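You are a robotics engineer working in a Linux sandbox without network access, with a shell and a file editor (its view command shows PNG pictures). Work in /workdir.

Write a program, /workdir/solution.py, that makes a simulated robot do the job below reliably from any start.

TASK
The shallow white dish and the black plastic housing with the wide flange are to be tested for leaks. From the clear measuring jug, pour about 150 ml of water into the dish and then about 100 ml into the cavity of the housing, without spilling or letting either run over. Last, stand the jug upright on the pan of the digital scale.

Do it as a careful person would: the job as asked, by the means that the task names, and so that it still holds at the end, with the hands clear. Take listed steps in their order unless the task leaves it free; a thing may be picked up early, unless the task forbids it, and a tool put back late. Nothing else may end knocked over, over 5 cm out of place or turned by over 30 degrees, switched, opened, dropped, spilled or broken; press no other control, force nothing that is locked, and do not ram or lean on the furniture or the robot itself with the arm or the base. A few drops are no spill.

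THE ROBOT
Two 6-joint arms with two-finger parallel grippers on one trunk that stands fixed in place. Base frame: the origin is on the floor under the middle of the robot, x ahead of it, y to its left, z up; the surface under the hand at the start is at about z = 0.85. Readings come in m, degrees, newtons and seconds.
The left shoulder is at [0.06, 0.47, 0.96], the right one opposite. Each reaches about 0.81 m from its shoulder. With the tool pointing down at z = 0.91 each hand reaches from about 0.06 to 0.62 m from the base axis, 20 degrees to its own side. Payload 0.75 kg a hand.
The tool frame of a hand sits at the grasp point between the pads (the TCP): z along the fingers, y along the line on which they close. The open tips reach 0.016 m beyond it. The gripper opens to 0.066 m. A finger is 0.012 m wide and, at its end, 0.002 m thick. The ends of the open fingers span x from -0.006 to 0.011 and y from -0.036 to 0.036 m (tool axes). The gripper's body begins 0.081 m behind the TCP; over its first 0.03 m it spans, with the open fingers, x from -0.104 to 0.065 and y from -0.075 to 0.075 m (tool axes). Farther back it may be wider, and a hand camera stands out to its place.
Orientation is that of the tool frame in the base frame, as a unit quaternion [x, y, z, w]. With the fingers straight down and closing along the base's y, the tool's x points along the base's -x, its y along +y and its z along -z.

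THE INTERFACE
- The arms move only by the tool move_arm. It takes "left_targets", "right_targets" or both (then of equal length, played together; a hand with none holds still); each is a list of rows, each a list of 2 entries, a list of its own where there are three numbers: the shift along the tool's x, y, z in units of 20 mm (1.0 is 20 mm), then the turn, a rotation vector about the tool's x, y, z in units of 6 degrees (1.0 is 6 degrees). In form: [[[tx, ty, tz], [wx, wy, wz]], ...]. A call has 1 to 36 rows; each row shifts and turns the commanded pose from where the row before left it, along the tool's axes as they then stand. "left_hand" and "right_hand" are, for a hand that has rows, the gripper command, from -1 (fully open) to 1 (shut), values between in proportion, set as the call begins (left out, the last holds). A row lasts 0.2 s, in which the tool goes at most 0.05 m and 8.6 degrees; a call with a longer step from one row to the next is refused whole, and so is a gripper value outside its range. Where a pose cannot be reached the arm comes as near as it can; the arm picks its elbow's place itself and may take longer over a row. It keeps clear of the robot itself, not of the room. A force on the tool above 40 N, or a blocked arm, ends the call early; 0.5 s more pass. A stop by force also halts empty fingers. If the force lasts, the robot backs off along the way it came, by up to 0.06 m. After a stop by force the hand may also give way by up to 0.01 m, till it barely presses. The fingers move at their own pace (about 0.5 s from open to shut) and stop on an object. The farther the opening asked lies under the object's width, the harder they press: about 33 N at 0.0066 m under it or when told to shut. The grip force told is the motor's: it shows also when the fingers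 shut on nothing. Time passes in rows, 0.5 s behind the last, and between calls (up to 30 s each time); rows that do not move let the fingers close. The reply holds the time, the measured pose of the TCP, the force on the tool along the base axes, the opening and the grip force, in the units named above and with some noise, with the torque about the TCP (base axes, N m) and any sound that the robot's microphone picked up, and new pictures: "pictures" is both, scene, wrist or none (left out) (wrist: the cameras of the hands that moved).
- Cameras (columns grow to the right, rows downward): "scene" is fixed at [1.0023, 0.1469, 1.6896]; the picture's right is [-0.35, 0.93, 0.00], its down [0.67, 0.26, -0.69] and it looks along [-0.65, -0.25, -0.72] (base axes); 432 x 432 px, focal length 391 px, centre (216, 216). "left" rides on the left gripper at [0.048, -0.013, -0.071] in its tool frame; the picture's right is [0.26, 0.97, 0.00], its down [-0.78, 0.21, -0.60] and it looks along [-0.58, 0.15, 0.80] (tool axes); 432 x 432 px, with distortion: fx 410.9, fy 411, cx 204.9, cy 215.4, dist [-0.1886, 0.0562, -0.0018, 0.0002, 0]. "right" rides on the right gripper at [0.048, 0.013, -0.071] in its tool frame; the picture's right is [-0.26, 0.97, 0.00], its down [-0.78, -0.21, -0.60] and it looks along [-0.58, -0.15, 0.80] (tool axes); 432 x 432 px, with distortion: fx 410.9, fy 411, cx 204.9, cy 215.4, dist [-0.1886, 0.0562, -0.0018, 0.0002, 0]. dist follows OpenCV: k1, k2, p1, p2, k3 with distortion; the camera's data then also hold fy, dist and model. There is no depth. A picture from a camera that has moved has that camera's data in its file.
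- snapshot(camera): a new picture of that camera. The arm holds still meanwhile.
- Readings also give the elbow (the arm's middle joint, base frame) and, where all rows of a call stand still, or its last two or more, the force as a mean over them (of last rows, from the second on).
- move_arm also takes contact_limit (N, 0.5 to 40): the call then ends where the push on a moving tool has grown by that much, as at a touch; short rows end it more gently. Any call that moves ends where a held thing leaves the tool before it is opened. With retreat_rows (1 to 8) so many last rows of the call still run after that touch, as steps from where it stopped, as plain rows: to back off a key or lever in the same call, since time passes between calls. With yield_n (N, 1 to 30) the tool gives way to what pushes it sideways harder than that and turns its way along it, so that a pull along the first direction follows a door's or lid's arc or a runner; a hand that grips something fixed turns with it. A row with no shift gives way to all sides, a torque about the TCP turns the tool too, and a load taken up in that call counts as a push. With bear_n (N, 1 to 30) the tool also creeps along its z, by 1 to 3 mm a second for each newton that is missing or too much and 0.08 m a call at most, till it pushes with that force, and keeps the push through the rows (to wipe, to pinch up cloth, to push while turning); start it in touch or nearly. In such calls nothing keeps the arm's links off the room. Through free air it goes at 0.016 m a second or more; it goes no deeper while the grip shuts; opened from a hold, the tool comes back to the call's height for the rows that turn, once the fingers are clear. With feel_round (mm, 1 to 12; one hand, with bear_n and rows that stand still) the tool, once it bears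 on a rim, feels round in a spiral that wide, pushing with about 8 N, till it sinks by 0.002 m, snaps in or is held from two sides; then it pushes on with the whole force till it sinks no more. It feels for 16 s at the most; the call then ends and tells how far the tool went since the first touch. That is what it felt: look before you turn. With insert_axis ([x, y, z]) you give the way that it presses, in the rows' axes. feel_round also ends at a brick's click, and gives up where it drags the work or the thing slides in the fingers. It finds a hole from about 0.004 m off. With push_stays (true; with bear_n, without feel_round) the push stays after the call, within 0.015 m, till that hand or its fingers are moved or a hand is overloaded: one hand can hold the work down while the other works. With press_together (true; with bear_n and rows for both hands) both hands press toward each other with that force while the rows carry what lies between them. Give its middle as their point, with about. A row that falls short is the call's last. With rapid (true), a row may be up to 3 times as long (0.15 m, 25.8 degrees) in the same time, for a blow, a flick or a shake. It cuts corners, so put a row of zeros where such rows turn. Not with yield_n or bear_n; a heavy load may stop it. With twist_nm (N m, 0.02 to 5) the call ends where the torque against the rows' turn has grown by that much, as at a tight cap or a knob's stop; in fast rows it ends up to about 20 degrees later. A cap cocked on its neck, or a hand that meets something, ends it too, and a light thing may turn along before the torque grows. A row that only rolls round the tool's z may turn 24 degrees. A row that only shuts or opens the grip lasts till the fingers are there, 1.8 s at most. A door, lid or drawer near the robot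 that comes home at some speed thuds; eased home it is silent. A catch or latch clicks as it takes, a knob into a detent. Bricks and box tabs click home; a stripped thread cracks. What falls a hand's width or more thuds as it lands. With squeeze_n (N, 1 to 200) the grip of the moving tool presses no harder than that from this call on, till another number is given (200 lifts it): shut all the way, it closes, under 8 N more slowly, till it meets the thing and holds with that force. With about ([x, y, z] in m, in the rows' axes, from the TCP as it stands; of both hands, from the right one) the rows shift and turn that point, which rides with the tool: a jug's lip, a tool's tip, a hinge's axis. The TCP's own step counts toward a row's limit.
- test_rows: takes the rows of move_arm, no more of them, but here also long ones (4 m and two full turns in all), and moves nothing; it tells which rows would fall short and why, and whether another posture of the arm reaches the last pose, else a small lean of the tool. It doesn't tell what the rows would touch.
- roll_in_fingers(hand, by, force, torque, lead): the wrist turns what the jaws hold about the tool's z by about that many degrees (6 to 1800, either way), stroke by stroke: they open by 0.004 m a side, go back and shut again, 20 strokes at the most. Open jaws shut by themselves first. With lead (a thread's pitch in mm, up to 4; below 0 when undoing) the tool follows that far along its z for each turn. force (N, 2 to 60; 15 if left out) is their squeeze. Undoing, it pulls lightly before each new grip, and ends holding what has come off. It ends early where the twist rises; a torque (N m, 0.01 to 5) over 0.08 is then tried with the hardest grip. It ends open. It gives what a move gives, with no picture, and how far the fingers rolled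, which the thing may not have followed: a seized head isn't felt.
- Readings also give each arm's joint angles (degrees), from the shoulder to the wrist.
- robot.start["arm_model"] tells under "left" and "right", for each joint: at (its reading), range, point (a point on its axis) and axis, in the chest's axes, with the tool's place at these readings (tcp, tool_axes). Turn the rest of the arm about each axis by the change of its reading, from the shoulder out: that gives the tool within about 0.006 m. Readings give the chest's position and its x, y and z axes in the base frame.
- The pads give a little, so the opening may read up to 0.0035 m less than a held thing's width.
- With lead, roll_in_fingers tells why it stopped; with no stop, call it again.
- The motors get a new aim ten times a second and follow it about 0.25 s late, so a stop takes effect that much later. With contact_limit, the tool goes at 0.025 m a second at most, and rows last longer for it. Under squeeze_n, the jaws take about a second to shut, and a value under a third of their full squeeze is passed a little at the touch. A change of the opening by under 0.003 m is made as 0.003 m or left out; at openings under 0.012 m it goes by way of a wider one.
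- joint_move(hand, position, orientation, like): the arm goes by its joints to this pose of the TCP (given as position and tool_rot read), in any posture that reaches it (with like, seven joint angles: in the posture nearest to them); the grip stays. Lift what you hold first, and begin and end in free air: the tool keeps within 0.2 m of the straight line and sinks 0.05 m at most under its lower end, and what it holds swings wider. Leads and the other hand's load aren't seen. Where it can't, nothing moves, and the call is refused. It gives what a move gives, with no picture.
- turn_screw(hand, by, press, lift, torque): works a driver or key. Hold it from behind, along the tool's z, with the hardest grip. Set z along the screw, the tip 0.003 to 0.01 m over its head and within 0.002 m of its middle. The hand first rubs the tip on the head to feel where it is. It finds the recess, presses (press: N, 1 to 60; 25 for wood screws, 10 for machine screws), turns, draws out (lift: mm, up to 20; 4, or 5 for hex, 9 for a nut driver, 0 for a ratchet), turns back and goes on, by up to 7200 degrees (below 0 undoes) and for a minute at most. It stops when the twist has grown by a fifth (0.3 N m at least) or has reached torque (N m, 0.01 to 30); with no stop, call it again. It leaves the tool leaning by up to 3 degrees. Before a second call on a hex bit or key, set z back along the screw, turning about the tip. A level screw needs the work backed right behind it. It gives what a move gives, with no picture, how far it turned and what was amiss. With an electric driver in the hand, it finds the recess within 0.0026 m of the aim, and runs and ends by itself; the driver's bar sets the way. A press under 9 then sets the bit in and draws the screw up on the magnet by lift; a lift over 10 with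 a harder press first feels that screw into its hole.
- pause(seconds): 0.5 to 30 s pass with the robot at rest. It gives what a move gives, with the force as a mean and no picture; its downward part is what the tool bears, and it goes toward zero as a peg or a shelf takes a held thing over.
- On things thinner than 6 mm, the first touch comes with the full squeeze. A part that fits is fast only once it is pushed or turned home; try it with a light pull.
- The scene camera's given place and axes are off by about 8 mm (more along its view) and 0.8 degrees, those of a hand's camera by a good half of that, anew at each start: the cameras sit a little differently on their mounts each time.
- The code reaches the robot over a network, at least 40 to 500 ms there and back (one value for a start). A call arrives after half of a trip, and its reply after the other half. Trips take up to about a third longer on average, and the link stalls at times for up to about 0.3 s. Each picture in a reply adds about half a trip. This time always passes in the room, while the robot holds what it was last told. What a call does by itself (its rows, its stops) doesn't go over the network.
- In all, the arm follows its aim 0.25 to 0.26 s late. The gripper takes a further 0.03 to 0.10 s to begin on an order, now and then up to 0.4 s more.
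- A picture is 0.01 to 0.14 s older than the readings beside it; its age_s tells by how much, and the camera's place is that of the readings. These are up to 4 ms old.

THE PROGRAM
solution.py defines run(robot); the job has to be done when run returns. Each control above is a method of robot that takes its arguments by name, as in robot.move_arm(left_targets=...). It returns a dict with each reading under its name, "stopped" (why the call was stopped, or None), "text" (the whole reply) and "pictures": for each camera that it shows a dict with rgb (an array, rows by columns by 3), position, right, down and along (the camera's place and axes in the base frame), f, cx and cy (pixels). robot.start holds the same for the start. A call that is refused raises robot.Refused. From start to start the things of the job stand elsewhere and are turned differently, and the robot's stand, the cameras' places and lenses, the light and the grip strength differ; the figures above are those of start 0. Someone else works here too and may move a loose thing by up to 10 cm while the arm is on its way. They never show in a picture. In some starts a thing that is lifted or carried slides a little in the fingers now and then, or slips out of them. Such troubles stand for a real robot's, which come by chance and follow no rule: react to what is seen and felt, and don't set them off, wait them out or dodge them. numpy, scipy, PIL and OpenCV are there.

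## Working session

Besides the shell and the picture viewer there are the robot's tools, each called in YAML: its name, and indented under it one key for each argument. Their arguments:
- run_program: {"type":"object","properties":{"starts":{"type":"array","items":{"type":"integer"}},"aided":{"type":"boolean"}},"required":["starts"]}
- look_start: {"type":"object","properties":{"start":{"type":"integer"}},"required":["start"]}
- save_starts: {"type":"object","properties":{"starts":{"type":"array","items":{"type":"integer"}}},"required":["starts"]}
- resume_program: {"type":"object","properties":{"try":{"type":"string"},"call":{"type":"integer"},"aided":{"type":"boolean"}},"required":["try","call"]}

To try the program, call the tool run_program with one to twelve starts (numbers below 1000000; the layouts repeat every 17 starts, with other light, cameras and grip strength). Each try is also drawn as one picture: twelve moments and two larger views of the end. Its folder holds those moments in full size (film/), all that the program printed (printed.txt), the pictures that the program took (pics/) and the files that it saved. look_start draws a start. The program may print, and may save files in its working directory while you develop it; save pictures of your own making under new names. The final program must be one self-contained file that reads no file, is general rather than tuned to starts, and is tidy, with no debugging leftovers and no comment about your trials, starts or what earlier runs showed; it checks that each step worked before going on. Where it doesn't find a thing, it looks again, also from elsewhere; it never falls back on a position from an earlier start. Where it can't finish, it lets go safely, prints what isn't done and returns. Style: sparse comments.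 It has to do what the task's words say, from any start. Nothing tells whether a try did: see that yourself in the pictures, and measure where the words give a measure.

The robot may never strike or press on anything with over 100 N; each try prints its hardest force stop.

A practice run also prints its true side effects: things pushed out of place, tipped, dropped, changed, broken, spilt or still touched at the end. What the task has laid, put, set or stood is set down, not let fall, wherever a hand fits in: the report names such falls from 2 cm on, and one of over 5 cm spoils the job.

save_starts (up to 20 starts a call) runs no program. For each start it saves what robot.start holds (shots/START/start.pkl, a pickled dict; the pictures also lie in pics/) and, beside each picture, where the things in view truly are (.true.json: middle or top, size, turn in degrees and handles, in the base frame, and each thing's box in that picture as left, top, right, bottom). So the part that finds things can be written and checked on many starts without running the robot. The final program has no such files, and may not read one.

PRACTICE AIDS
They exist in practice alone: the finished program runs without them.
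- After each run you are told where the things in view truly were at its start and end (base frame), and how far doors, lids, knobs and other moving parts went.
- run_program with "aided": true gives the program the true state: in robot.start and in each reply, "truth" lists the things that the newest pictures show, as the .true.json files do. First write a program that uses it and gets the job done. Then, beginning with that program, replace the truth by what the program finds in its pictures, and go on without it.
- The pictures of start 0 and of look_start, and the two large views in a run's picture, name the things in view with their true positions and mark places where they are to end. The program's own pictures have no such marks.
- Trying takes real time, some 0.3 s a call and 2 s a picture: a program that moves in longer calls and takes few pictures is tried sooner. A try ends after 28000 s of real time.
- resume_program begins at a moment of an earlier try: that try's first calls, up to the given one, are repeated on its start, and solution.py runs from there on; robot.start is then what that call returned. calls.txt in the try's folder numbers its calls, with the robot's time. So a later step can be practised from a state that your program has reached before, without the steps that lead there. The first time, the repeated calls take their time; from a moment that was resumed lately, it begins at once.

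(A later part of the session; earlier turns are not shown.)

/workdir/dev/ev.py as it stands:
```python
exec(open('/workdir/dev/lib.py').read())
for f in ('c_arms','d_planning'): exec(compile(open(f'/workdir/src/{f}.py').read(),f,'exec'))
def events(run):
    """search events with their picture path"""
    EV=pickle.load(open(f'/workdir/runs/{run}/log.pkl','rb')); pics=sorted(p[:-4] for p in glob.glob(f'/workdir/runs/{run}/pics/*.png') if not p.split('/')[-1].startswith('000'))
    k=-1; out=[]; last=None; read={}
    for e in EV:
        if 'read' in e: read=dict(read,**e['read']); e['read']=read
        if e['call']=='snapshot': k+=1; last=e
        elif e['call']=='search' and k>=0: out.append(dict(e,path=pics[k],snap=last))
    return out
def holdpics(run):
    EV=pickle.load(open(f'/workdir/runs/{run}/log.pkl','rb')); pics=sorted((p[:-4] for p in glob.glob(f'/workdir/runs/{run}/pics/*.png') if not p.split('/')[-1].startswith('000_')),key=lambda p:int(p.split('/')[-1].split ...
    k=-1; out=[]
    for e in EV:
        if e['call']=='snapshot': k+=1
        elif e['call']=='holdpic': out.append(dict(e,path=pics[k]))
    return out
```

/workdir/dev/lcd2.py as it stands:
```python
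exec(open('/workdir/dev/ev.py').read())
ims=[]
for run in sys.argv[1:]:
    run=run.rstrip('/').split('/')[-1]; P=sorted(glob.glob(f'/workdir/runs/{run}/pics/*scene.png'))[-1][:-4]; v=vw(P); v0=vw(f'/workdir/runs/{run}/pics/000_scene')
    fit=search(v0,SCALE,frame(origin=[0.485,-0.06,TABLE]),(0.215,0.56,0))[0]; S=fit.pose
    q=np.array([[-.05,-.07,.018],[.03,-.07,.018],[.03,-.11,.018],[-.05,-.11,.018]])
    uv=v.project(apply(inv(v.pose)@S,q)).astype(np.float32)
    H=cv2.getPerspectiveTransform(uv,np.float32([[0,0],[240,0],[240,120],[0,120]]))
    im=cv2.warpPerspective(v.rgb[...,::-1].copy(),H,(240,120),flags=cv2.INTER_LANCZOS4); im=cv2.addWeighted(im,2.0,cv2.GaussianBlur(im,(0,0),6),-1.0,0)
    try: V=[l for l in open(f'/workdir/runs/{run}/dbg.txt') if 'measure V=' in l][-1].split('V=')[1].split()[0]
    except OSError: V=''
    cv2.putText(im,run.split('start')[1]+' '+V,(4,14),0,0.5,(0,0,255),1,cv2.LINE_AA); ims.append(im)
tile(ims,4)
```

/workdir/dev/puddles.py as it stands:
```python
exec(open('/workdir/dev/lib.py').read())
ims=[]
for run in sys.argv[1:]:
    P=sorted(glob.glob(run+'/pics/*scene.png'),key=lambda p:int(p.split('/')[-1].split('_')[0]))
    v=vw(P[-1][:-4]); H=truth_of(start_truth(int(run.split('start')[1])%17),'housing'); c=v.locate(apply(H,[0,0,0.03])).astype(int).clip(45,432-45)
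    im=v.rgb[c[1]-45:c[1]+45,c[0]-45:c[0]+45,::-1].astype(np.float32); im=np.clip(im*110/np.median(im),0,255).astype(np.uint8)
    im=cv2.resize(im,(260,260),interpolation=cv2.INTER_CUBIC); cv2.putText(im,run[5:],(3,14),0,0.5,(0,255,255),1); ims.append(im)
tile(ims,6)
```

```bash
cd /workdir && cat src/b2_things.py src/c_arms.py
```

```text
# ---------------------------------------------------------------- things

RIM, LIP = np.array([0, 0, 0.144]), np.array([-0.071, 0, 0.144])
FLOOR, FLOOR_RADIUS, TAPER = 0.003, 0.0487, 0.068
PAN = np.array([0, 0.018, 0.018])
FLANGE = frame(rot_y(14.3), [0, 0, 0.076])
RING = circle(1.0, 0.0, 72)
SPOUT = 0.0116 * np.exp(-(np.arccos(-RING[:, 0]) / 0.3) ** 2)
RIM_LINE = RING * (0.059 + SPOUT)[:, None] + RIM
NEAR_LIP = RIM_LINE[26:47:2]


def ring(radius, z):
    return RING * radius + [0, 0, z]


SHELL = [ring(0.0497, 0), ring(0.0563, 0.1), RIM_LINE]


def rectangle(x, y, z, corner, count):
    """A loop of evenly spaced points with half sides x and y."""
    arcs = circle(corner, z, 32)
    arcs[:, :2] += np.sign(circle(1, 0, 32) @ rot_z(-1))[:, :2] * [x - corner, y - corner]
    arcs = np.vstack([arcs, arcs[:1]])
    length = np.r_[0, np.cumsum(norm(np.diff(arcs, axis=0), axis=1))]
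    at = (np.arange(count) + 0.5) / count * length[-1]
    return np.stack([np.interp(at, length, column) for column in arcs.T], 1)


def facing(eye):
    return RING[:, :2] @ unit(eye[:2])


def rim_contours(eye):
    return [Contour(RIM_LINE, RIDGE, 0.025)]


def water_contours(eye, level, slope_x=0.0, slope_y=0.0):
    z = level + (FLOOR_RADIUS + TAPER * (level - FLOOR)) * (RING[:, :2] @ [slope_x, slope_y])
    edge = RING * (FLOOR_RADIUS + TAPER * (z - FLOOR))[:, None] + np.outer(z, [0, 0, 1])
    return [Contour(edge, MATT, 0.025, facing(eye) < -0.3), Contour(edge, DARK, 0.025, facing(eye) > 0.5)]


def floor_contours(eye):
    return [Contour(ring(FLOOR_RADIUS, FLOOR), BRIGHT, 0.025, facing(eye) > 0.4)]


def jug_contours(eye, *water):
    return rim_contours(eye) + floor_contours(eye) + water_contours(eye, *water)


def weighed_contours(eye):
    return rim_contours(eye) + [Contour(SHELL[0], DARK, 0.05, facing(eye) > -0.2)]


def dish_contours(eye):
    wall_shows = RING[:, :2] @ eye[:2] - 0.094 > 0.27 * (eye[2] - 0.022)
    return [Contour(np.where(wall_shows[:, None], ring(0.088, 0), ring(0.094, 0.022)), BRIGHT, 0.3)]


def housing_contours(eye, every=1):
    return [Contour(apply(FLANGE, ring(0.04, -0.005)[::every]), DARK, 0.12),
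            Contour(apply(FLANGE, ring(0.0677, 0)[::every]), BRIGHT, 0.06)]


def scale_contours(eye):
    return [Contour(rectangle(0.085, 0.11, 0.018, 0.015, 72), BRIGHT, 0.15),
            Contour(circle(0.009, 0.018, 16) + [0.055, -0.086, 0], DARK, 0.15)]


def edge(start, end, count):
    return Contour(np.linspace([*start, 0], [*end, 0], count + 2), DARK, 0.1, slice(1, -1))


# The wedge of a finger, with the middle of its tip as the origin.
FINGER = [edge((-0.016, 0.03), (-0.005, 0), 9), edge((-0.005, 0), (0.005, 0), 5), edge((0.005, 0), (0.016, 0.03), 9)]


@dataclass(eq=False)
class Kind:
    """How a thing is looked for: a rough outline with its yaws, then its contours with theirs."""
    name: str
    outline: list
    rough_yaws: range
    contours: object
    yaws: range
    radius: float
    top: float
    pixel: float
    tolerance: float
    sure: float


JUG = Kind("jug", [Contour(circle(0.06, RIM[2], 24), RIDGE, 0.025)], range(1),
           rim_contours, range(0, 360, 8), 0.105, 0.146, 0.0007, 1.2, 0.62)
WEIGHED = replace(JUG, outline=JUG.outline + [Contour(SHELL[0][::4], DARK, 0.05)], contours=weighed_contours,
                  pixel=0.001, tolerance=1.5, sure=0.5)
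DISH = Kind("dish", [Contour(circle(0.093, 0.018, 24), BRIGHT, 0.3)], range(1),
            dish_contours, range(1), 0.095, 0.022, 0.0026, 2.0, 0.55)
HOUSING = Kind("housing", housing_contours(None, 4), range(0, 360, 45),
               housing_contours, range(0, 360, 15), 0.085, 0.1, 0.002, 1.5, 0.6)
SCALE = Kind("scale", [Contour(rectangle(0.085, 0.11, 0.018, 0.015, 24), BRIGHT, 0.15)], range(0, 180, 10),
             scale_contours, range(0, 360, 5), 0.135, 0.02, 0.0026, 1.3, 0.65)


def volume_at(level):
    """Millilitres in the jug with the water that high on its axis."""
    radius = FLOOR_RADIUS + TAPER * (level - FLOOR)
    return 0.95e6 * np.pi * (radius ** 3 - FLOOR_RADIUS ** 3) / (3 * TAPER)


def varied(pose, top, cells):
    """Poses shifted by the first three columns, then yawed and leant about their top by the rest."""
    pivot = frame(origin=[0, 0, top])
    turns = frame(rot_x(cells[:, 4]) @ rot_y(cells[:, 5]) @ rot_z(cells[:, 3]))
    return shifted(pose @ pivot @ turns @ inv(pivot), cells[:, :3])


def search(view, kind, guess, half, count=3, yaws=None, lean=0):
    """Fits of a thing within half (x, y, z) and lean degrees of a guessed pose, best first."""
    eye, free = view.pose[:3, 3], view.camera != "scene"
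    away = norm(apply(guess, [0, 0, kind.top]) - eye)
    view = view.scaled(kind.pixel, away)
    step = 4.5 * away / view.focal[0]
    deep = 18 * step * away
    cells = grid(around(half[0], step), around(half[1], step), around(free * half[2], deep),
                 kind.rough_yaws, around(lean, 5), around(lean, 5))
    roughs = varied(guess, kind.top, cells)
    near = grid(around(step, step / 2), around(step, step / 2), around(free * deep / 2, deep / 2),
                yaws or kind.yaws, *[around(min(lean, 3), 3)] * 2)
    found = []
    for rough in roughs[peaks(scan(view, kind.outline, roughs), cells * [1, 1, 0.6, 0, 0.002, 0.002], count, 0.02)]:
        ray = unit(apply(rough, [0, 0, kind.top]) - eye)
        poses = shifted(varied(rough, kind.top, near * [1, 1, 0, 1, 1, 1]), near[:, 2:3] * ray)
        scores = scan(view, kind.contours(apply(inv(rough), eye)), poses, 2)
        fits = [refine(view, kind.contours, pose, pose, *((3.0, 0.03) if free else (0.5, 0.01)),
                       tolerance=kind.tolerance) for pose in poses[peaks(scores, toward(near[:, 3]), 4, 0.15)]]
        found.append(max(fits, key=lambda fit: fit.quality))
    return sorted(found, key=lambda fit: -fit.quality)


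def spout_shows(fit):
    spout = Contour(RIM_LINE, RIDGE, 0.025, slice(31, 42))
    _, _, trust, _, offset = match(fit.view, spout, inv(fit.view.pose) @ fit.pose, 2.7)
    return np.mean(trust * (np.abs(offset) < 1.2)) > 0.5


def fit_water(rim, steepest):
    """From a fitted rim, the whole jug with its level and the slope of the water in it."""
    view, eye = rim.view, apply(inv(rim.pose), rim.view.pose[:3, 3])
    leans = grid([0], [0], [0], [0], around(3, 0.5), around(3, 0.5))
    poses = varied(rim.pose, RIM[2], leans)
    floors = scan(view, floor_contours(eye), poses, 1) - 0.005 * np.sum(leans ** 2, 1)
    levels = np.arange(FLOOR + 0.002, 0.085, 0.0012)
    slopes = grid([0], [0], [0], [0], around(steepest, 2), around(steepest, 2))
    cells = grid(levels, np.tan(np.radians(around(steepest, 2))), np.tan(np.radians(around(steepest, 2))))
    fits = []
    for pose in poses[peaks(floors, leans, 2, 1.2)]:
        water = np.concatenate([scan(view, water_contours(eye, z), varied(pose, z, slopes), 1) for z in levels])
        for level, across, along in cells[peaks(water, cells * [1, 0.04, 0.04], 2, 0.003)]:
            sd = 0.002 + 0.01 * steepest
            fits.append(refine(view, jug_contours, pose, rim.pose, 3.0, shape=(level, -along, across),
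                               shape_sd=(0.01, sd, sd), reaches=(3, 3, 2, 2, 1.5, 1.5)))
    return max(fits, key=lambda fit: fit.support.sum())


def silhouette(view, jug):
    mask = np.zeros(view.gray.shape, np.uint8)
    for rings in zip(SHELL, SHELL[1:]):
        corners = view.locate(apply(jug, np.vstack(rings)))
        cv2.fillConvexPoly(mask, cv2.convexHull(np.rint(16 * corners).astype(np.int32)), 1, shift=4)
    return mask


def metres_from(view, point):
    """For each pixel, how far beside the point it looks."""
    (rows, cols), (u, v) = np.indices(view.gray.shape), view.locate(point)
    return np.hypot(cols - u, rows - v) * norm(point - view.pose[:3, 3]) / view.focal[0]


def brightened(before, after, point):
    """1 where glass has come into the picture, 0 where not or only a shadow has left, a half where it can't show."""
    centre = after.locate(point)
    shift = np.c_[np.eye(2), centre - before.locate(point)]
    old = cv2.warpAffine(before.gray, shift, before.gray.shape[::-1], borderMode=cv2.BORDER_REPLICATE)
    change = cv2.GaussianBlur(after.gray - old, (0, 0), 0.8)
    change -= np.median(change)
    full = np.percentile(np.r_[change[metres_from(after, point) < 0.05], 0], 88)
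    glass = np.interp(change, (max(0.04, 0.35 * full), max(0.12, 0.6 * full)), (0, 1))
    blind = (old > np.median(old) + 0.6) | (after.free == 0)
    return np.where(blind, np.maximum(glass, 0.5), glass).astype(np.float32)


def lip_chart(views, jugs, hand):
    """How well each pixel suits the lip, from two pictures between which the jug has come forward."""
    view, lip = views[1], apply(jugs[1], LIP)
    centre, per_metre = view.locate(lip), view.focal[0] / norm(lip - view.pose[:3, 3])
    glass = brightened(*views, lip)
    weight = np.exp(-0.5 * (metres_from(view, lip) / 0.045) ** 2)
    for ball in hand:
        weight[metres_from(view, ball[:3]) < ball[3]] = 0
    half, band, charts = int(0.1 * per_metre), disc(int(0.014 * per_metre)), []
    for angles in grid(*[around(5, 5)] * 3):
        turned = frame(turn(np.radians(angles)), LIP) @ frame(origin=-LIP)
        old, new = (silhouette(view, jug @ turned) for jug in jugs)
        inside = new > old
        outside = cv2.dilate(inside.astype(np.uint8), band) > (old | new)
        kernel = sum(sign * weight * part / (np.sum(weight * part) + (0.008 * per_metre) ** 2)
                     for sign, part in ((1, inside), (-1, outside)))
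        kernel = cv2.getRectSubPix(kernel.astype(np.float32), (2 * half + 1,) * 2, tuple(centre))
        charts.append(cv2.filter2D(glass, -1, kernel) - 0.0003 * angles @ angles)
    return np.max(charts, 0)


class Lookout:
    """Watches the plain inside of a vessel for the first water, which is brighter than black and darker than white."""

    def __init__(self, view, inside, black):
        self.camera, self.sign = view.camera, 1 if black else -1
        self.band, self.step, self.margin = (0.55, 0.4, disc(3)) if black else (0.12, 0.028, disc(2))
        self.inside = np.zeros(view.gray.shape, np.uint8)
        cv2.fillConvexPoly(self.inside, cv2.convexHull(np.rint(view.locate(inside)).astype(np.int32)), 1)
        self.inside &= view.free & (np.max(view.picture["rgb"], 2) < 255)
        self.remember(view)

    def remember(self, view):
        self.level = self.sign * cv2.GaussianBlur(view.gray, (0, 0), 0.8)
        plainest = np.percentile(np.r_[self.level[self.inside > 0], np.inf], 10, method="lower")
        plain = self.level < min(plainest + self.band, np.median(self.level) - 0.5)
        self.plain = cv2.erode(self.inside & plain, self.margin) > 0

    def sees_water(self, view):
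        level, plain = self.level, self.plain
        self.remember(view)
        rise = self.level - cv2.dilate(level, disc(1)) - np.median(self.level - level)
        return np.sum(plain & (rise > self.step)) >= 5


# ---------------------------------------------------------------- arms

SHOULDER = {"left": np.array([0.06, 0.47, 0.96]), "right": np.array([0.06, -0.47, 0.96])}
UPPER_ARM, FOREARM, HAND, ELBOW_BEND = 0.3059, 0.3, 0.2, 11.31
LOWEST = np.array([-175, -104, 2, -175, 0, -175.0])
HIGHEST = np.array([175, 70, 178, 175, 126, 175.0])
DOWN = np.diag([-1.0, 1, -1])
CAMERA = {
    side: frame(camera_axes([0.256 * s, 0.967, 0], [-0.776, 0.206 * s, -0.596], [-0.576, 0.153 * s, 0.803]),
                [0.048, -0.013 * s, -0.071])
    for side, s in (("left", 1), ("right", -1))}


class Failure(Exception):
    """A step could not be done."""


class Setback(Failure):
    """A step went wrong in a way that a fresh attempt may mend."""


def joints(side, poses):
    """Joint angles for tool poses, the six angles being NaN out of reach."""
    wrist = poses[..., :3, 3] - HAND * poses[..., :3, 2] - SHOULDER[side]
    out, far = norm(wrist[..., :2], axis=-1), norm(wrist, axis=-1)
    with np.errstate(invalid="ignore"):
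        lift = np.arccos((UPPER_ARM ** 2 + far ** 2 - FOREARM ** 2) / (2 * UPPER_ARM * far))
        bend = np.arccos((far ** 2 - UPPER_ARM ** 2 - FOREARM ** 2) / (2 * UPPER_ARM * FOREARM))
    swing = np.degrees(np.arctan2(wrist[..., 1], wrist[..., 0]))
    upper, bend = np.degrees(np.arctan2(out, wrist[..., 2]) - lift), np.degrees(bend)
    rest = np.swapaxes(rot_z(swing) @ rot_y(upper + bend), -1, -2) @ poses[..., :3, :3]
    hand = np.degrees([np.arctan2(rest[..., 1, 2], rest[..., 0, 2]), np.arccos(np.clip(rest[..., 2, 2], -1, 1)),
                       np.arctan2(rest[..., 2, 1], -rest[..., 2, 0])])
    return np.stack([swing, upper - ELBOW_BEND, bend + ELBOW_BEND, *hand], -1)


def links(side, q):
    """Elbow, wrist and tool pose for joint angles."""
    swing = rot_z(q[..., 0])
    forearm = swing @ rot_y(q[..., 1] + q[..., 2])
    elbow = SHOULDER[side] + UPPER_ARM * (swing @ rot_y(q[..., 1] + ELBOW_BEND))[..., 2]
    wrist = elbow + FOREARM * forearm[..., 2]
    rotation = forearm @ rot_z(q[..., 3]) @ rot_y(q[..., 4]) @ rot_z(q[..., 5])
    return elbow, wrist, frame(rotation, wrist + HAND * rotation[..., 2])


def leeway(q, loaded):
    """Degrees left before a joint's end, a straight wrist, or an elbow so stretched that friction reads as force."""
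    room = np.minimum(q - LOWEST - [0, 0, 42 if loaded else 33, 0, 10, 0], HIGHEST - q)
    return np.nan_to_num(room.min(-1), nan=-99)


def strain(side, q, load, mass):
    """The shoulder's moment, in N m, over the elbow's leverage. Near 16, friction alone trips the force stop."""
    elbow, wrist, tool = links(side, q)
    parts = 0.935 * elbow + 0.375 * wrist + 0.75 * apply(tool, [0, 0, -0.12]) + mass * load
    moment = 9.81 * np.sum((parts - (2.06 + mass) * SHOULDER[side]) * toward(q[..., 0]), -1)
    return np.nan_to_num(moment / np.sin(np.radians(q[..., 2] - ELBOW_BEND)), nan=99)


def eased(a, b, speed, turning):
    """Poses from a to b, a row apart, that start and end gently."""
    shift, angle = distance(a, b)
    count = int(np.ceil(1.5 * max(shift / speed, angle / turning, 1e-6)))
    share = np.arange(1, count + 1) / count
    return blend(a, b, share * share * (3 - 2 * share))


class Arm:
    def __init__(self, robot, side):
        self.robot, self.side = robot, side
        self.read(robot.start)
        self.aim = self.pose.copy()

    def read(self, reply):
        self.pose = frame(Rotation.from_quat(reply[self.side + "_tool_rot"]).as_matrix(),
                          reply[self.side + "_position"])
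        self.width = reply[self.side + "_gripper_width"]

    def follow(self, poses, **options):
        """Command the poses, one row each."""
        poses = list(poses)
        while poses:
            rows = []
            for pose in poses[:36]:
                step = inv(self.aim) @ pose
                rows.append([(step[:3, 3] / 0.02).tolist(), (np.degrees(turn_of(step[:3, :3])) / 6).tolist()])
                self.aim = pose
            poses = poses[36:]
            reply = self.robot.move_arm(**{self.side + "_targets": rows}, **options)
            self.read(reply)
            if reply["stopped"] or "out of reach" in reply["text"]:
                self.aim = self.pose.copy()
                raise Setback(f"the {self.side} arm was stopped ({reply['stopped'] or 'out of reach'})")

    def line(self, goal, speed=0.02, turning=5.0, **options):
        self.follow(eased(self.aim, goal, speed, turning), **options)

    def settle(self, goal, within=0.0015, degrees=0.6, tries=3):
        """Lead the soft joints until the readings agree with the goal."""
        for _ in range(tries):
            shift, angle = distance(self.pose, goal)
            if shift < within and angle < degrees:
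                break
            self.line(self.aim @ inv(self.pose) @ goal, 0.008, 2.0)

    def grip(self, opening):
        self.follow([self.aim] * 4, **{self.side + "_hand": 1 - opening / 0.033})
```

run_program:
  starts: [200,201,202,203,204,205,206,207,208,209,210,211]

```text
start 200: the program ran to its end; ended at 259 s after 162 calls; force stops 0; side effects: none; picture: runs/036_start200/film.png
truly, at the start (base frame, m): measuring jug middle [0.33, -0.34, 0.922], turned -100.0 degrees; weighing dish middle [0.534, -0.063, 0.861], turned -176.0 degrees; plastic housing middle [0.322, 0.256, 0.9], turned 144.0 degrees; digital scale pan top [0.325, -0.012, 0.868], turned 0.0 degrees; digital scale tare button middle [0.38, -0.116, 0.869], slid to -0.0 (shut 0.0, open 0.002); digital scale middle [0.325, -0.03, 0.859], turned 0.0 degrees
truly, at the end (base frame, m): measuring jug middle [0.342, -0.009, 0.94], turned 60.0 degrees; weighing dish middle [0.534, -0.063, 0.861], turned -176.0 degrees; plastic housing middle [0.322, 0.256, 0.9], turned 144.0 degrees; digital scale pan top [0.325, -0.012, 0.868], turned 0.0 degrees; digital scale tare button middle [0.38, -0.116, 0.869], slid to -0.0 (shut 0.0, open 0.002)
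truly, parts that move: digital scale tare button slides from 0 (shut) to 2 (open) mm: -0 at the start, -0 to -0 on the way, -0 at the end; gauge button slides from 0 (shut) to 4 (open) mm: -0 at the start, -0 to -0 on the way, -0 at the end; last chain link turns from -4 (shut) to 46 (open) degrees: -0 at the start, -0 to -0 on the way, -0 at the end; twelfth chain link turns from -4 (shut) to 46 (open) degrees: -0 at the start, -0 to -0 on the way, -0 at the end; tenth chain link turns from -4 (shut) to 46 (open) degrees: 0 at the start, 0 to 0 on the way, 0 at the end; first chain link turns from -4 (shut) to 46 (open) degrees: 1.5 at the start, 1.5 to 1.5 on the way, 1.5 at the end; ninth chain link turns from -4 (shut) to 46 (open) degrees: 0 at the start, 0 to 0 on the way, 0 at the end; second chain link turns from -4 (shut) to 46 (open) degrees: -1.7 at the start, -1.7 to -1.7 on the way, -1.7 at the end
dish: 150 ml
housing: 99 ml
Done.

start 201: the program ran to its end; ended at 322 s after 210 calls; force stops 0; side effects: none; picture: runs/036_start201/film.png
truly, at the start (base frame, m): measuring jug middle [0.38, -0.4, 0.922], turned -72.0 degrees; weighing dish middle [0.638, -0.21, 0.861], turned 119.0 degrees; plastic housing middle [0.366, 0.224, 0.9], turned -58.0 degrees; digital scale pan top [0.325, -0.138, 0.868], turned 0.0 degrees; digital scale middle [0.325, -0.156, 0.859], turned 0.0 degrees; digital scale tare button middle [0.38, -0.242, 0.869], slid to -0.0 (shut 0.0, open 0.002); round part middle [0.349, 0.591, 0.884], turned -150.0 degrees; round part middle [0.515, 0.591, 0.884], turned -160.0 degrees; infeed tray middle [0.43, 0.673, 0.862], turned -90.0 degrees; round part middle [0.349, 0.758, 0.884], turned -135.0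 degrees
truly, at the end (base frame, m): measuring jug middle [0.35, -0.132, 0.94], turned 22.0 degrees; weighing dish middle [0.638, -0.21, 0.861], turned 119.0 degrees; plastic housing middle [0.366, 0.224, 0.9], turned -58.0 degrees; digital scale pan top [0.325, -0.138, 0.868], turned 0.0 degrees; round part middle [0.349, 0.591, 0.884], turned -150.0 degrees; digital scale tare button middle [0.38, -0.242, 0.869], slid to -0.0 (shut 0.0, open 0.002); digital scale middle [0.325, -0.156, 0.859], turned 0.0 degrees; round part middle [0.515, 0.591, 0.884], turned -160.0 degrees; infeed tray middle [0.43, 0.673, 0.862], turned -90.0 degrees
truly, parts that move: digital scale tare button slides from 0 (shut) to 2 (open) mm: -0 at the start, -0 to -0 on the way, -0 at the end; last chain link turns from -4 (shut) to 46 (open) degrees: -0 at the start, -0 to -0 on the way, -0 at the end; twelfth chain link turns from -4 (shut) to 46 (open) degrees: -0 at the start, -0 to -0 on the way, -0 at the end; eleventh chain link turns from -4 (shut) to 46 (open) degrees: -0 at the start, -0 to -0 on the way, -0 at the end; first chain link turns from -4 (shut) to 46 (open) degrees: 1.5 at the start, 1.5 to 1.5 on the way, 1.5 at the end; tenth chain link turns from -4 (shut) to 46 (open) degrees: 0 at the start, 0 to 0 on the way, 0 at the end; ninth chain link turns from -4 (shut) to 46 (open) degrees: 0 at the start, 0 to 0 on the way, 0 at the end; second chain link turns from -4 (shut) to 46 (open) degrees: -1.7 at the start, -1.7 to -1.7 on the way, -1.7 at the end
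dish: 150 ml
housing: 103 ml
Done.

start 202: the program ran to its end; ended at 354 s after 183 calls; force stops 0; side effects: none; picture: runs/036_start202/film.png
truly, at the start (base frame, m): measuring jug middle [0.399, -0.28, 0.922], turned -156.0 degrees; weighing dish middle [0.581, -0.032, 0.861], turned 179.0 degrees; plastic housing middle [0.358, 0.301, 0.9], turned 36.0 degrees; digital scale pan top [0.325, 0.043, 0.868], turned 0.0 degrees; digital scale tare button middle [0.38, -0.061, 0.869], slid to -0.0 (shut 0.0, open 0.002); digital scale middle [0.325, 0.025, 0.859], turned 0.0 degrees
truly, at the end (base frame, m): measuring jug middle [0.332, 0.063, 0.94], turned 57.0 degrees; weighing dish middle [0.581, -0.032, 0.861], turned 179.0 degrees; plastic housing middle [0.358, 0.301, 0.9], turned 36.0 degrees; digital scale pan top [0.325, 0.043, 0.868], turned 0.0 degrees; gauge button middle [0.54, -0.655, 0.915], slid to -0.0 (shut 0.0, open 0.004)
truly, parts that move: digital scale tare button slides from 0 (shut) to 2 (open) mm: -0 at the start, -0 to -0 on the way, -0 at the end; last chain link turns from -4 (shut) to 46 (open) degrees: -0 at the start, -0 to -0 on the way, -0 at the end; twelfth chain link turns from -4 (shut) to 46 (open) degrees: -0 at the start, -0 to -0 on the way, -0 at the end; eleventh chain link turns from -4 (shut) to 46 (open) degrees: -0 at the start, -0 to -0 on the way, -0 at the end; swing clamp turns from 0 (shut) to 90 (open) degrees: 0 at the start, 0 to 0 on the way, 0 at the end; first chain link turns from -4 (shut) to 46 (open) degrees: 1.5 at the start, 1.5 to 1.5 on the way, 1.5 at the end; second chain link turns from -4 (shut) to 46 (open) degrees: -1.7 at the start, -1.7 to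 -1.7 on the way, -1.7 at the end; third chain link turns from -4 (shut) to 46 (open) degrees: 44.4 at the start, 44.4 to 44.4 on the way, 44.4 at the end
dish: 144 ml
housing: 94 ml
Done.

start 203: the program ran to its end; ended at 764 s after 398 calls; force stops 0; side effects: none; picture: runs/036_start203/film.png
truly, at the start (base frame, m): measuring jug middle [0.385, -0.459, 0.922], turned 113.0 degrees; weighing dish middle [0.585, -0.2, 0.861], turned -179.0 degrees; plastic housing middle [0.435, 0.08, 0.9], turned -24.0 degrees; digital scale pan top [0.325, -0.124, 0.868], turned 0.0 degrees; digital scale tare button middle [0.38, -0.228, 0.869], slid to -0.0 (shut 0.0, open 0.002); round part middle [0.349, 0.641, 0.884], turned -150.0 degrees; digital scale middle [0.325, -0.142, 0.859], turned 0.0 degrees; round part middle [0.516, 0.641, 0.884], turned -160.0 degrees; infeed tray middle [0.43, 0.723, 0.862], turned -90.0 degrees; round part middle [0.349, 0.808, 0.884], turned -135.0 degrees
truly, at the end (base frame, m): measuring jug middle [0.337, -0.113, 0.94], turned 20.0 degrees; weighing dish middle [0.585, -0.2, 0.861], turned -179.0 degrees; plastic housing middle [0.435, 0.08, 0.9], turned -24.0 degrees; digital scale pan top [0.325, -0.124, 0.868], turned 0.0 degrees; round part middle [0.349, 0.641, 0.884], turned -150.0 degrees; digital scale middle [0.325, -0.142, 0.859], turned 0.0 degrees; digital scale tare button middle [0.38, -0.228, 0.869], slid to -0.0 (shut 0.0, open 0.002); round part middle [0.516, 0.641, 0.884], turned -160.0 degrees
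truly, parts that move: digital scale tare button slides from 0 (shut) to 2 (open) mm: -0 at the start, -0 to -0 on the way, -0 at the end; gauge button slides from 0 (shut) to 4 (open) mm: -0 at the start, -0 to -0 on the way, -0 at the end; read button slides from 0 (shut) to 4 (open) mm: -0 at the start, -0 to -0 on the way, -0 at the end; left stake button slides from 0 (shut) to 4 (open) mm: -0 at the start, -0 to -0 on the way, -0 at the end; clamp switch turns from 0 (shut) to 60 (open) degrees: 0 at the start, 0 to 0 on the way, 0 at the end; first chain link turns from -4 (shut) to 46 (open) degrees: 1.5 at the start, 1.5 to 1.5 on the way, 1.5 at the end; second chain link turns from -4 (shut) to 46 (open) degrees: -1.7 at the start, -1.7 to -1.7 on the way, -1.7 at the end; third chain link turns from -4 (shut) to 46 (open) degrees: 44.4 at the start, 44.4 to 44.4 on the way, 44.4 at the end
dish: 144 ml
housing: 92 ml
Done.

start 204: the program ran to its end; ended at 487 s after 295 calls; force stops 0; side effects: none; picture: runs/036_start204/film.png
truly, at the start (base frame, m): measuring jug middle [0.482, -0.369, 0.922], turned 17.0 degrees; weighing dish middle [0.602, -0.134, 0.861], turned 88.0 degrees; plastic housing middle [0.363, 0.225, 0.9], turned 31.0 degrees; digital scale pan top [0.325, -0.127, 0.868], turned 0.0 degrees; digital scale tare button middle [0.38, -0.231, 0.869], slid to -0.0 (shut 0.0, open 0.002); digital scale middle [0.325, -0.145, 0.859], turned 0.0 degrees
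truly, at the end (base frame, m): measuring jug middle [0.352, -0.124, 0.94], turned 12.0 degrees; weighing dish middle [0.602, -0.134, 0.861], turned 88.0 degrees; plastic housing middle [0.363, 0.225, 0.9], turned 31.0 degrees; digital scale pan top [0.325, -0.127, 0.868], turned 0.0 degrees; digital scale tare button middle [0.38, -0.231, 0.869], slid to -0.0 (shut 0.0, open 0.002); digital scale middle [0.325, -0.145, 0.859], turned 0.0 degrees
truly, parts that move: digital scale tare button slides from 0 (shut) to 2 (open) mm: -0 at the start, -0 to -0 on the way, -0 at the end; last chain link turns from -4 (shut) to 46 (open) degrees: -0 at the start, -0 to -0 on the way, -0 at the end; twelfth chain link turns from -4 (shut) to 46 (open) degrees: -0 at the start, -0 to -0 on the way, -0 at the end; eleventh chain link turns from -4 (shut) to 46 (open) degrees: -0 at the start, -0 to -0 on the way, -0 at the end; tenth chain link turns from -4 (shut) to 46 (open) degrees: 0 at the start, 0 to 0 on the way, 0 at the end; ninth chain link turns from -4 (shut) to 46 (open) degrees: 0 at the start, 0 to 0 on the way, 0 at the end; first chain link turns from -4 (shut) to 46 (open) degrees: 1.5 at the start, 1.5 to 1.5 on the way, 1.5 at the end; swing clamp turns from 0 (shut) to 90 (open) degrees: 0 at the start, 0 to 0 on the way, 0 at the end
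again: the water level could not be read
dish: 153 ml
housing: 99 ml
Done.

start 205: the program ran to its end; ended at 437 s after 227 calls; force stops 0; side effects: none; picture: runs/036_start205/film.png
truly, at the start (base frame, m): measuring jug middle [0.324, -0.396, 0.922], turned 60.0 degrees; weighing dish middle [0.553, -0.159, 0.861], turned -89.0 degrees; plastic housing middle [0.416, 0.126, 0.9], turned 125.0 degrees; digital scale pan top [0.325, -0.117, 0.868], turned 0.0 degrees; digital scale tare button middle [0.38, -0.221, 0.869], slid to -0.0 (shut 0.0, open 0.002); digital scale middle [0.325, -0.135, 0.859], turned 0.0 degrees; round part middle [0.349, 0.691, 0.884], turned -150.0 degrees; round part middle [0.515, 0.691, 0.884], turned -160.0 degrees; infeed tray middle [0.43, 0.773, 0.862], turned -90.0 degrees
truly, at the end (base frame, m): measuring jug middle [0.347, -0.108, 0.94], turned 15.0 degrees; weighing dish middle [0.553, -0.159, 0.861], turned -89.0 degrees; plastic housing middle [0.416, 0.126, 0.9], turned 125.0 degrees; digital scale pan top [0.325, -0.117, 0.868], turned 0.0 degrees; digital scale tare button middle [0.38, -0.221, 0.869], slid to -0.0 (shut 0.0, open 0.002); round part middle [0.349, 0.691, 0.884], turned -150.0 degrees; digital scale middle [0.325, -0.135, 0.859], turned 0.0 degrees; round part middle [0.515, 0.691, 0.884], turned -160.0 degrees
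truly, parts that move: digital scale tare button slides from 0 (shut) to 2 (open) mm: -0 at the start, -0 to -0 on the way, -0 at the end; last chain link turns from -4 (shut) to 46 (open) degrees: -0 at the start, -0 to -0 on the way, -0 at the end; twelfth chain link turns from -4 (shut) to 46 (open) degrees: -0 at the start, -0 to -0 on the way, -0 at the end; ninth chain link turns from -4 (shut) to 46 (open) degrees: 0 at the start, 0 to 0 on the way, 0 at the end; first chain link turns from -4 (shut) to 46 (open) degrees: 1.5 at the start, 1.5 to 1.5 on the way, 1.5 at the end; eighth chain link turns from -4 (shut) to 46 (open) degrees: 0 at the start, 0 to 0 on the way, 0 at the end; swing clamp turns from 0 (shut) to 90 (open) degrees: 0 at the start, 0 to 0 on the way, 0 at the end; second chain link turns from -4 (shut) to 46 (open) degrees: -1.7 at the start, -1.7 to -1.7 on the way, -1.7 at the end
dish: 160 ml
housing: 98 ml
Done.

start 206: the program ran to its end; ended at 639 s after 287 calls; force stops 0; side effects: none; picture: runs/036_start206/film.png
truly, at the start (base frame, m): measuring jug middle [0.443, -0.46, 0.922], turned 47.0 degrees; weighing dish middle [0.549, -0.12, 0.861], turned -96.0 degrees; plastic housing middle [0.4, 0.102, 0.9], turned 15.0 degrees; digital scale pan top [0.325, -0.107, 0.868], turned 0.0 degrees; digital scale tare button middle [0.38, -0.211, 0.869], slid to -0.0 (shut 0.0, open 0.002); round part middle [0.349, 0.691, 0.884], turned -150.0 degrees; digital scale middle [0.325, -0.125, 0.859], turned 0.0 degrees; round part middle [0.516, 0.691, 0.884], turned -160.0 degrees; infeed tray middle [0.43, 0.773, 0.862], turned -90.0 degrees
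truly, at the end (base frame, m): measuring jug middle [0.339, -0.105, 0.94], turned 16.0 degrees; weighing dish middle [0.549, -0.12, 0.861], turned -96.0 degrees; plastic housing middle [0.4, 0.102, 0.9], turned 15.0 degrees; digital scale pan top [0.325, -0.107, 0.868], turned 0.0 degrees; digital scale tare button middle [0.38, -0.211, 0.869], slid to -0.0 (shut 0.0, open 0.002); digital scale middle [0.325, -0.125, 0.859], turned 0.0 degrees
truly, parts that move: digital scale tare button slides from 0 (shut) to 2 (open) mm: -0 at the start, -0 to -0 on the way, -0 at the end; left stake button slides from 0 (shut) to 4 (open) mm: -0 at the start, -0 to -0 on the way, -0 at the end; last chain link turns from -4 (shut) to 46 (open) degrees: -0 at the start, -0 to -0 on the way, -0 at the end; twelfth chain link turns from -4 (shut) to 46 (open) degrees: -0 at the start, -0 to -0 on the way, -0 at the end; eleventh chain link turns from -4 (shut) to 46 (open) degrees: -0 at the start, -0 to -0 on the way, -0 at the end; tenth chain link turns from -4 (shut) to 46 (open) degrees: 0 at the start, 0 to 0 on the way, 0 at the end; first chain link turns from -4 (shut) to 46 (open) degrees: 1.5 at the start, 1.5 to 1.5 on the way, 1.5 at the end; second chain link turns from -4 (shut) to 46 (open) degrees: -1.7 at the start, -1.7 to -1.7 on the way, -1.7 at the end
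dish: 188 ml
again: the housing has been moved
again: the housing has been moved
housing: 107 ml
Done.

start 207: the program ran to its end; ended at 288 s after 195 calls; force stops 0; side effects: none; picture: runs/036_start207/film.png
truly, at the start (base frame, m): measuring jug middle [0.356, -0.384, 0.922], turned -155.0 degrees; weighing dish middle [0.553, -0.141, 0.861], turned -81.0 degrees; plastic housing middle [0.41, 0.171, 0.9], turned -22.0 degrees; digital scale pan top [0.325, -0.13, 0.868], turned 0.0 degrees; digital scale tare button middle [0.38, -0.234, 0.869], slid to -0.0 (shut 0.0, open 0.002); digital scale middle [0.325, -0.148, 0.859], turned 0.0 degrees; round part middle [0.349, 0.691, 0.884], turned -150.0 degrees; round part middle [0.516, 0.691, 0.884], turned -160.0 degrees; infeed tray middle [0.43, 0.773, 0.862], turned -90.0 degrees
truly, at the end (base frame, m): measuring jug middle [0.342, -0.127, 0.94], turned 26.0 degrees; weighing dish middle [0.553, -0.141, 0.861], turned -81.0 degrees; plastic housing middle [0.41, 0.171, 0.9], turned -22.0 degrees; digital scale pan top [0.325, -0.13, 0.868], turned 0.0 degrees; digital scale tare button middle [0.38, -0.234, 0.869], slid to -0.0 (shut 0.0, open 0.002); round part middle [0.349, 0.691, 0.884], turned -150.0 degrees; digital scale middle [0.325, -0.148, 0.859], turned 0.0 degrees
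truly, parts that move: digital scale tare button slides from 0 (shut) to 2 (open) mm: -0 at the start, -0 to -0 on the way, -0 at the end; last chain link turns from -4 (shut) to 46 (open) degrees: -0 at the start, -0 to -0 on the way, -0 at the end; twelfth chain link turns from -4 (shut) to 46 (open) degrees: -0 at the start, -0 to -0 on the way, -0 at the end; eleventh chain link turns from -4 (shut) to 46 (open) degrees: -0 at the start, -0 to -0 on the way, -0 at the end; tenth chain link turns from -4 (shut) to 46 (open) degrees: 0 at the start, 0 to 0 on the way, 0 at the end; first chain link turns from -4 (shut) to 46 (open) degrees: 1.5 at the start, 1.5 to 1.5 on the way, 1.5 at the end; ninth chain link turns from -4 (shut) to 46 (open) degrees: 0 at the start, 0 to 0 on the way, 0 at the end; second chain link turns from -4 (shut) to 46 (open) degrees: -1.7 at the start, -1.7 to -1.7 on the way, -1.7 at the end
dish: 157 ml
housing: 101 ml
Done.

start 208: the program ran to its end; ended at 355 s after 212 calls; force stops 0; side effects: none; picture: runs/036_start208/film.png
truly, at the start (base frame, m): measuring jug middle [0.356, -0.437, 0.922], turned -60.0 degrees; weighing dish middle [0.598, -0.196, 0.861], turned -49.0 degrees; plastic housing middle [0.432, 0.207, 0.9], turned 178.0 degrees; digital scale pan top [0.325, -0.122, 0.868], turned 0.0 degrees; digital scale tare button middle [0.38, -0.226, 0.869], slid to -0.0 (shut 0.0, open 0.002); digital scale middle [0.325, -0.14, 0.859], turned 0.0 degrees; round part middle [0.349, 0.691, 0.884], turned -150.0 degrees; round part middle [0.515, 0.691, 0.884], turned -160.0 degrees; infeed tray middle [0.43, 0.773, 0.862], turned -90.0 degrees
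truly, at the end (base frame, m): measuring jug middle [0.339, -0.118, 0.94], turned 17.0 degrees; weighing dish middle [0.598, -0.196, 0.861], turned -49.0 degrees; plastic housing middle [0.432, 0.207, 0.9], turned 178.0 degrees; digital scale pan top [0.325, -0.122, 0.868], turned 0.0 degrees; digital scale tare button middle [0.38, -0.226, 0.869], slid to -0.0 (shut 0.0, open 0.002); round part middle [0.349, 0.691, 0.884], turned -150.0 degrees; digital scale middle [0.325, -0.14, 0.859], turned 0.0 degrees
truly, parts that move: digital scale tare button slides from 0 (shut) to 2 (open) mm: -0 at the start, -0 to -0 on the way, -0 at the end; last chain link turns from -4 (shut) to 46 (open) degrees: -0 at the start, -0 to -0 on the way, -0 at the end; twelfth chain link turns from -4 (shut) to 46 (open) degrees: -0 at the start, -0 to -0 on the way, -0 at the end; eleventh chain link turns from -4 (shut) to 46 (open) degrees: -0 at the start, -0 to -0 on the way, -0 at the end; tenth chain link turns from -4 (shut) to 46 (open) degrees: 0 at the start, 0 to 0 on the way, 0 at the end; ninth chain link turns from -4 (shut) to 46 (open) degrees: 0 at the start, 0 to 0 on the way, 0 at the end; first chain link turns from -4 (shut) to 46 (open) degrees: 1.5 at the start, 1.5 to 1.5 on the way, 1.5 at the end; eighth chain link turns from -4 (shut) to 46 (open) degrees: 0 at the start, 0 to 0 on the way, 0 at the end
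dish: 145 ml
housing: 102 ml
Done.

start 209: the program ran to its end; ended at 333 s after 173 calls; force stops 0; side effects: none; picture: runs/036_start209/film.png
truly, at the start (base frame, m): measuring jug middle [0.364, -0.319, 0.922], turned -81.0 degrees; weighing dish middle [0.57, -0.125, 0.861], turned -18.0 degrees; plastic housing middle [0.37, 0.298, 0.9], turned -46.0 degrees; digital scale pan top [0.325, -0.029, 0.868], turned 0.0 degrees; digital scale middle [0.325, -0.047, 0.859], turned 0.0 degrees; digital scale tare button middle [0.38, -0.133, 0.869], slid to -0.0 (shut 0.0, open 0.002)
truly, at the end (base frame, m): measuring jug middle [0.323, -0.028, 0.94], turned 104.0 degrees; weighing dish middle [0.57, -0.125, 0.861], turned -18.0 degrees; plastic housing middle [0.37, 0.298, 0.9], turned -46.0 degrees; digital scale pan top [0.325, -0.029, 0.868], turned 0.0 degrees; digital scale tare button middle [0.38, -0.133, 0.869], slid to -0.0 (shut 0.0, open 0.002)
truly, parts that move: digital scale tare button slides from 0 (shut) to 2 (open) mm: -0 at the start, -0 to -0 on the way, -0 at the end; last chain link turns from -4 (shut) to 46 (open) degrees: -0 at the start, -0 to -0 on the way, -0 at the end; twelfth chain link turns from -4 (shut) to 46 (open) degrees: -0 at the start, -0 to -0 on the way, -0 at the end; eleventh chain link turns from -4 (shut) to 46 (open) degrees: -0 at the start, -0 to -0 on the way, -0 at the end; tenth chain link turns from -4 (shut) to 46 (open) degrees: 0 at the start, 0 to 0 on the way, 0 at the end; ninth chain link turns from -4 (shut) to 46 (open) degrees: 0 at the start, 0 to 0 on the way, 0 at the end; first chain link turns from -4 (shut) to 46 (open) degrees: 1.5 at the start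, 1.5 to 1.5 on the way, 1.5 at the end; eighth chain link turns from -4 (shut) to 46 (open) degrees: 0 at the start, 0 to 0 on the way, 0 at the end
dish: 167 ml
housing: 93 ml
Done.

start 210: the program ran to its end; ended at 403 s after 250 calls; force stops 0; side effects: none; picture: runs/036_start210/film.png
truly, at the start (base frame, m): measuring jug middle [0.382, -0.427, 0.922], turned -87.0 degrees; weighing dish middle [0.563, -0.099, 0.861], turned 170.0 degrees; plastic housing middle [0.355, 0.13, 0.9], turned -85.0 degrees; digital scale pan top [0.325, -0.093, 0.868], turned 0.0 degrees; digital scale tare button middle [0.38, -0.197, 0.869], slid to -0.0 (shut 0.0, open 0.002); digital scale middle [0.325, -0.111, 0.859], turned 0.0 degrees
truly, at the end (base frame, m): measuring jug middle [0.341, -0.087, 0.94], turned -4.0 degrees; weighing dish middle [0.563, -0.099, 0.861], turned 170.0 degrees; plastic housing middle [0.355, 0.13, 0.9], turned -85.0 degrees; digital scale pan top [0.325, -0.093, 0.868], turned 0.0 degrees; digital scale tare button middle [0.38, -0.197, 0.869], slid to -0.0 (shut 0.0, open 0.002); digital scale middle [0.325, -0.111, 0.859], turned 0.0 degrees
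truly, parts that move: digital scale tare button slides from 0 (shut) to 2 (open) mm: -0 at the start, -0 to -0 on the way, -0 at the end; last chain link turns from -4 (shut) to 46 (open) degrees: -0 at the start, -0 to -0 on the way, -0 at the end; twelfth chain link turns from -4 (shut) to 46 (open) degrees: -0 at the start, -0 to -0 on the way, -0 at the end; eleventh chain link turns from -4 (shut) to 46 (open) degrees: -0 at the start, -0 to -0 on the way, -0 at the end; tenth chain link turns from -4 (shut) to 46 (open) degrees: 0 at the start, 0 to 0 on the way, 0 at the end; ninth chain link turns from -4 (shut) to 46 (open) degrees: 0 at the start, 0 to 0 on the way, 0 at the end; first chain link turns from -4 (shut) to 46 (open) degrees: 1.5 at the start, 1.5 to 1.5 on the way, 1.5 at the end; eighth chain link turns from -4 (shut) to 46 (open) degrees: 0 at the start, 0 to 0 on the way, 0 at the end
dish: 155 ml
housing: 100 ml
Done.

start 211: the program ran to its end; ended at 402 s after 207 calls; force stops 0; side effects: none; picture: runs/036_start211/film.png
truly, at the start (base frame, m): measuring jug middle [0.504, -0.264, 0.922], turned -73.0 degrees; weighing dish middle [0.561, -0.034, 0.861], turned -90.0 degrees; plastic housing middle [0.504, 0.206, 0.9], turned 0.0 degrees; digital scale pan top [0.375, -0.021, 0.868], turned 0.0 degrees; digital scale middle [0.375, -0.039, 0.859], turned 0.0 degrees; digital scale tare button middle [0.43, -0.125, 0.869], slid to -0.0 (shut 0.0, open 0.002); gauge button middle [0.59, -0.755, 0.915], slid to -0.0 (shut 0.0, open 0.004); read button middle [0.59, -0.805, 0.915], slid to -0.0 (shut 0.0, open 0.004); count button middle [0.59, -0.855, 0.915], slid to -0.0 (shut 0.0, open 0.004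)
truly, at the end (base frame, m): measuring jug middle [0.393, -0.019, 0.94], turned 53.0 degrees; weighing dish middle [0.561, -0.034, 0.861], turned -90.0 degrees; plastic housing middle [0.504, 0.206, 0.9], turned 0.0 degrees; digital scale pan top [0.375, -0.021, 0.868], turned 0.0 degrees; digital scale tare button middle [0.43, -0.125, 0.869], slid to -0.0 (shut 0.0, open 0.002); digital scale middle [0.375, -0.039, 0.859], turned 0.0 degrees; round part middle [0.399, 0.691, 0.884], turned -150.0 degrees
truly, parts that move: digital scale tare button slides from 0 (shut) to 2 (open) mm: -0 at the start, -0 to -0 on the way, -0 at the end; gauge button slides from 0 (shut) to 4 (open) mm: -0 at the start, -0 to -0 on the way, -0 at the end; read button slides from 0 (shut) to 4 (open) mm: -0 at the start, -0 to -0 on the way, -0 at the end; count button slides from 0 (shut) to 4 (open) mm: -0 at the start, -0 to -0 on the way, -0 at the end; first chain link turns from -4 (shut) to 46 (open) degrees: 1.5 at the start, 1.5 to 1.5 on the way, 1.5 at the end; eleventh chain link turns from -4 (shut) to 46 (open) degrees: -0 at the start, -0 to -0 on the way, -0 at the end; twelfth chain link turns from -4 (shut) to 46 (open) degrees: -0 at the start, -0 to -0 on the way, -0 at the end; tenth chain link turns from -4 (shut) to 46 (open) degrees: 0 at the start, 0 to 0 on the way, 0 at the end
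dish: 153 ml
housing: 93 ml
Done.
```

```bash
cd /workdir && python dev/lcd2.py runs/036_* && cp /tmp/a.png /tmp/lcd.png; python dev/puddles.py runs/036_* && cp /tmp/a.png /tmp/pud.png; cat runs/036_start206/calls.txt | cut -c1-170 | sed -n 1,130p
```

```text
1 5.6 s move_arm
2 6.0 s snapshot
3 10.2 s move_arm
4 10.7 s snapshot
5 13.0 s snapshot
6 16.2 s move_arm
7 16.6 s snapshot
8 20.0 s move_arm
9 21.4 s move_arm
10 23.6 s move_arm
11 26.4 s move_arm
12 33.4 s move_arm
13 34.7 s move_arm
14 39.3 s move_arm
15 39.7 s snapshot
16 43.5 s move_arm
17 43.9 s snapshot
18 48.5 s move_arm
19 48.9 s snapshot
20 55.6 s move_arm
21 56.1 s snapshot
22 58.4 s move_arm
23 60.7 s move_arm
24 61.1 s snapshot
25 68.4 s move_arm
26 69.7 s move_arm
27 73.1 s move_arm
28 76.5 s move_arm
29 78.8 s move_arm
30 83.9 s move_arm
31 84.3 s snapshot
32 89.2 s move_arm
33 89.7 s snapshot
34 95.2 s move_arm
35 95.6 s snapshot
36 102.8 s move_arm
37 103.2 s snapshot
38 106.1 s move_arm
39 107.6 s move_arm
40 108.9 s move_arm
41 112.4 s move_arm
42 120.3 s move_arm
43 121.7 s move_arm
44 125.0 s move_arm
45 129.1 s move_arm
46 131.5 s move_arm
47 136.6 s move_arm
48 139.1 s move_arm
49 139.5 s snapshot
50 144.0 s move_arm
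51 144.4 s snapshot
52 149.8 s move_arm
53 150.3 s snapshot
54 157.5 s move_arm
55 157.9 s snapshot
56 160.0 s move_arm
57 164.6 s move_arm
58 169.2 s move_arm
59 170.5 s move_arm
60 173.8 s move_arm
61 177.7 s move_arm
62 180.1 s move_arm
63 185.1 s move_arm
64 185.5 s snapshot
65 189.8 s move_arm
66 190.2 s snapshot
67 195.4 s move_arm
68 195.8 s snapshot
69 202.8 s move_arm
70 207.2 s move_arm
71 208.8 s move_arm
72 210.3 s move_arm
73 211.8 s move_arm
74 213.4 s move_arm
75 214.9 s move_arm
76 216.4 s move_arm
77 218.6 s move_arm
78 220.9 s move_arm
79 225.1 s move_arm
80 229.2 s move_arm
81 229.7 s snapshot
82 232.0 s snapshot
83 234.8 s move_arm
84 236.6 s move_arm
85 237.1 s snapshot
86 240.7 s move_arm
87 242.5 s move_arm
88 244.6 s move_arm
89 247.3 s move_arm
90 250.8 s move_arm
91 254.8 s move_arm
92 255.2 s snapshot
93 258.9 s move_arm
94 259.3 s snapshot
95 263.9 s move_arm
96 264.3 s snapshot
97 272.1 s move_arm
98 272.5 s snapshot
99 275.3 s move_arm
100 278.8 s move_arm
101 284.2 s move_arm
102 284.6 s snapshot
103 289.4 s move_arm
104 292.4 s move_arm
105 293.9 s move_arm
106 294.2 s snapshot
107 298.9 s move_arm
108 299.2 s snapshot
109 304.6 s move_arm
110 305.0 s snapshot
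111 312.9 s move_arm
112 313.3 s snapshot
113 315.9 s move_arm
114 319.4 s move_arm
115 325.2 s move_arm
116 325.6 s snapshot
117 330.4 s move_arm
118 333.4 s move_arm
119 334.8 s move_arm
120 335.2 s snapshot
121 339.6 s move_arm
122 340.0 s snapshot
123 345.4 s move_arm
124 345.8 s snapshot
125 351.7 s move_arm
126 354.8 s move_arm
127 356.3 s move_arm
128 357.8 s move_arm
129 359.4 s move_arm
130 360.9 s move_arm
```

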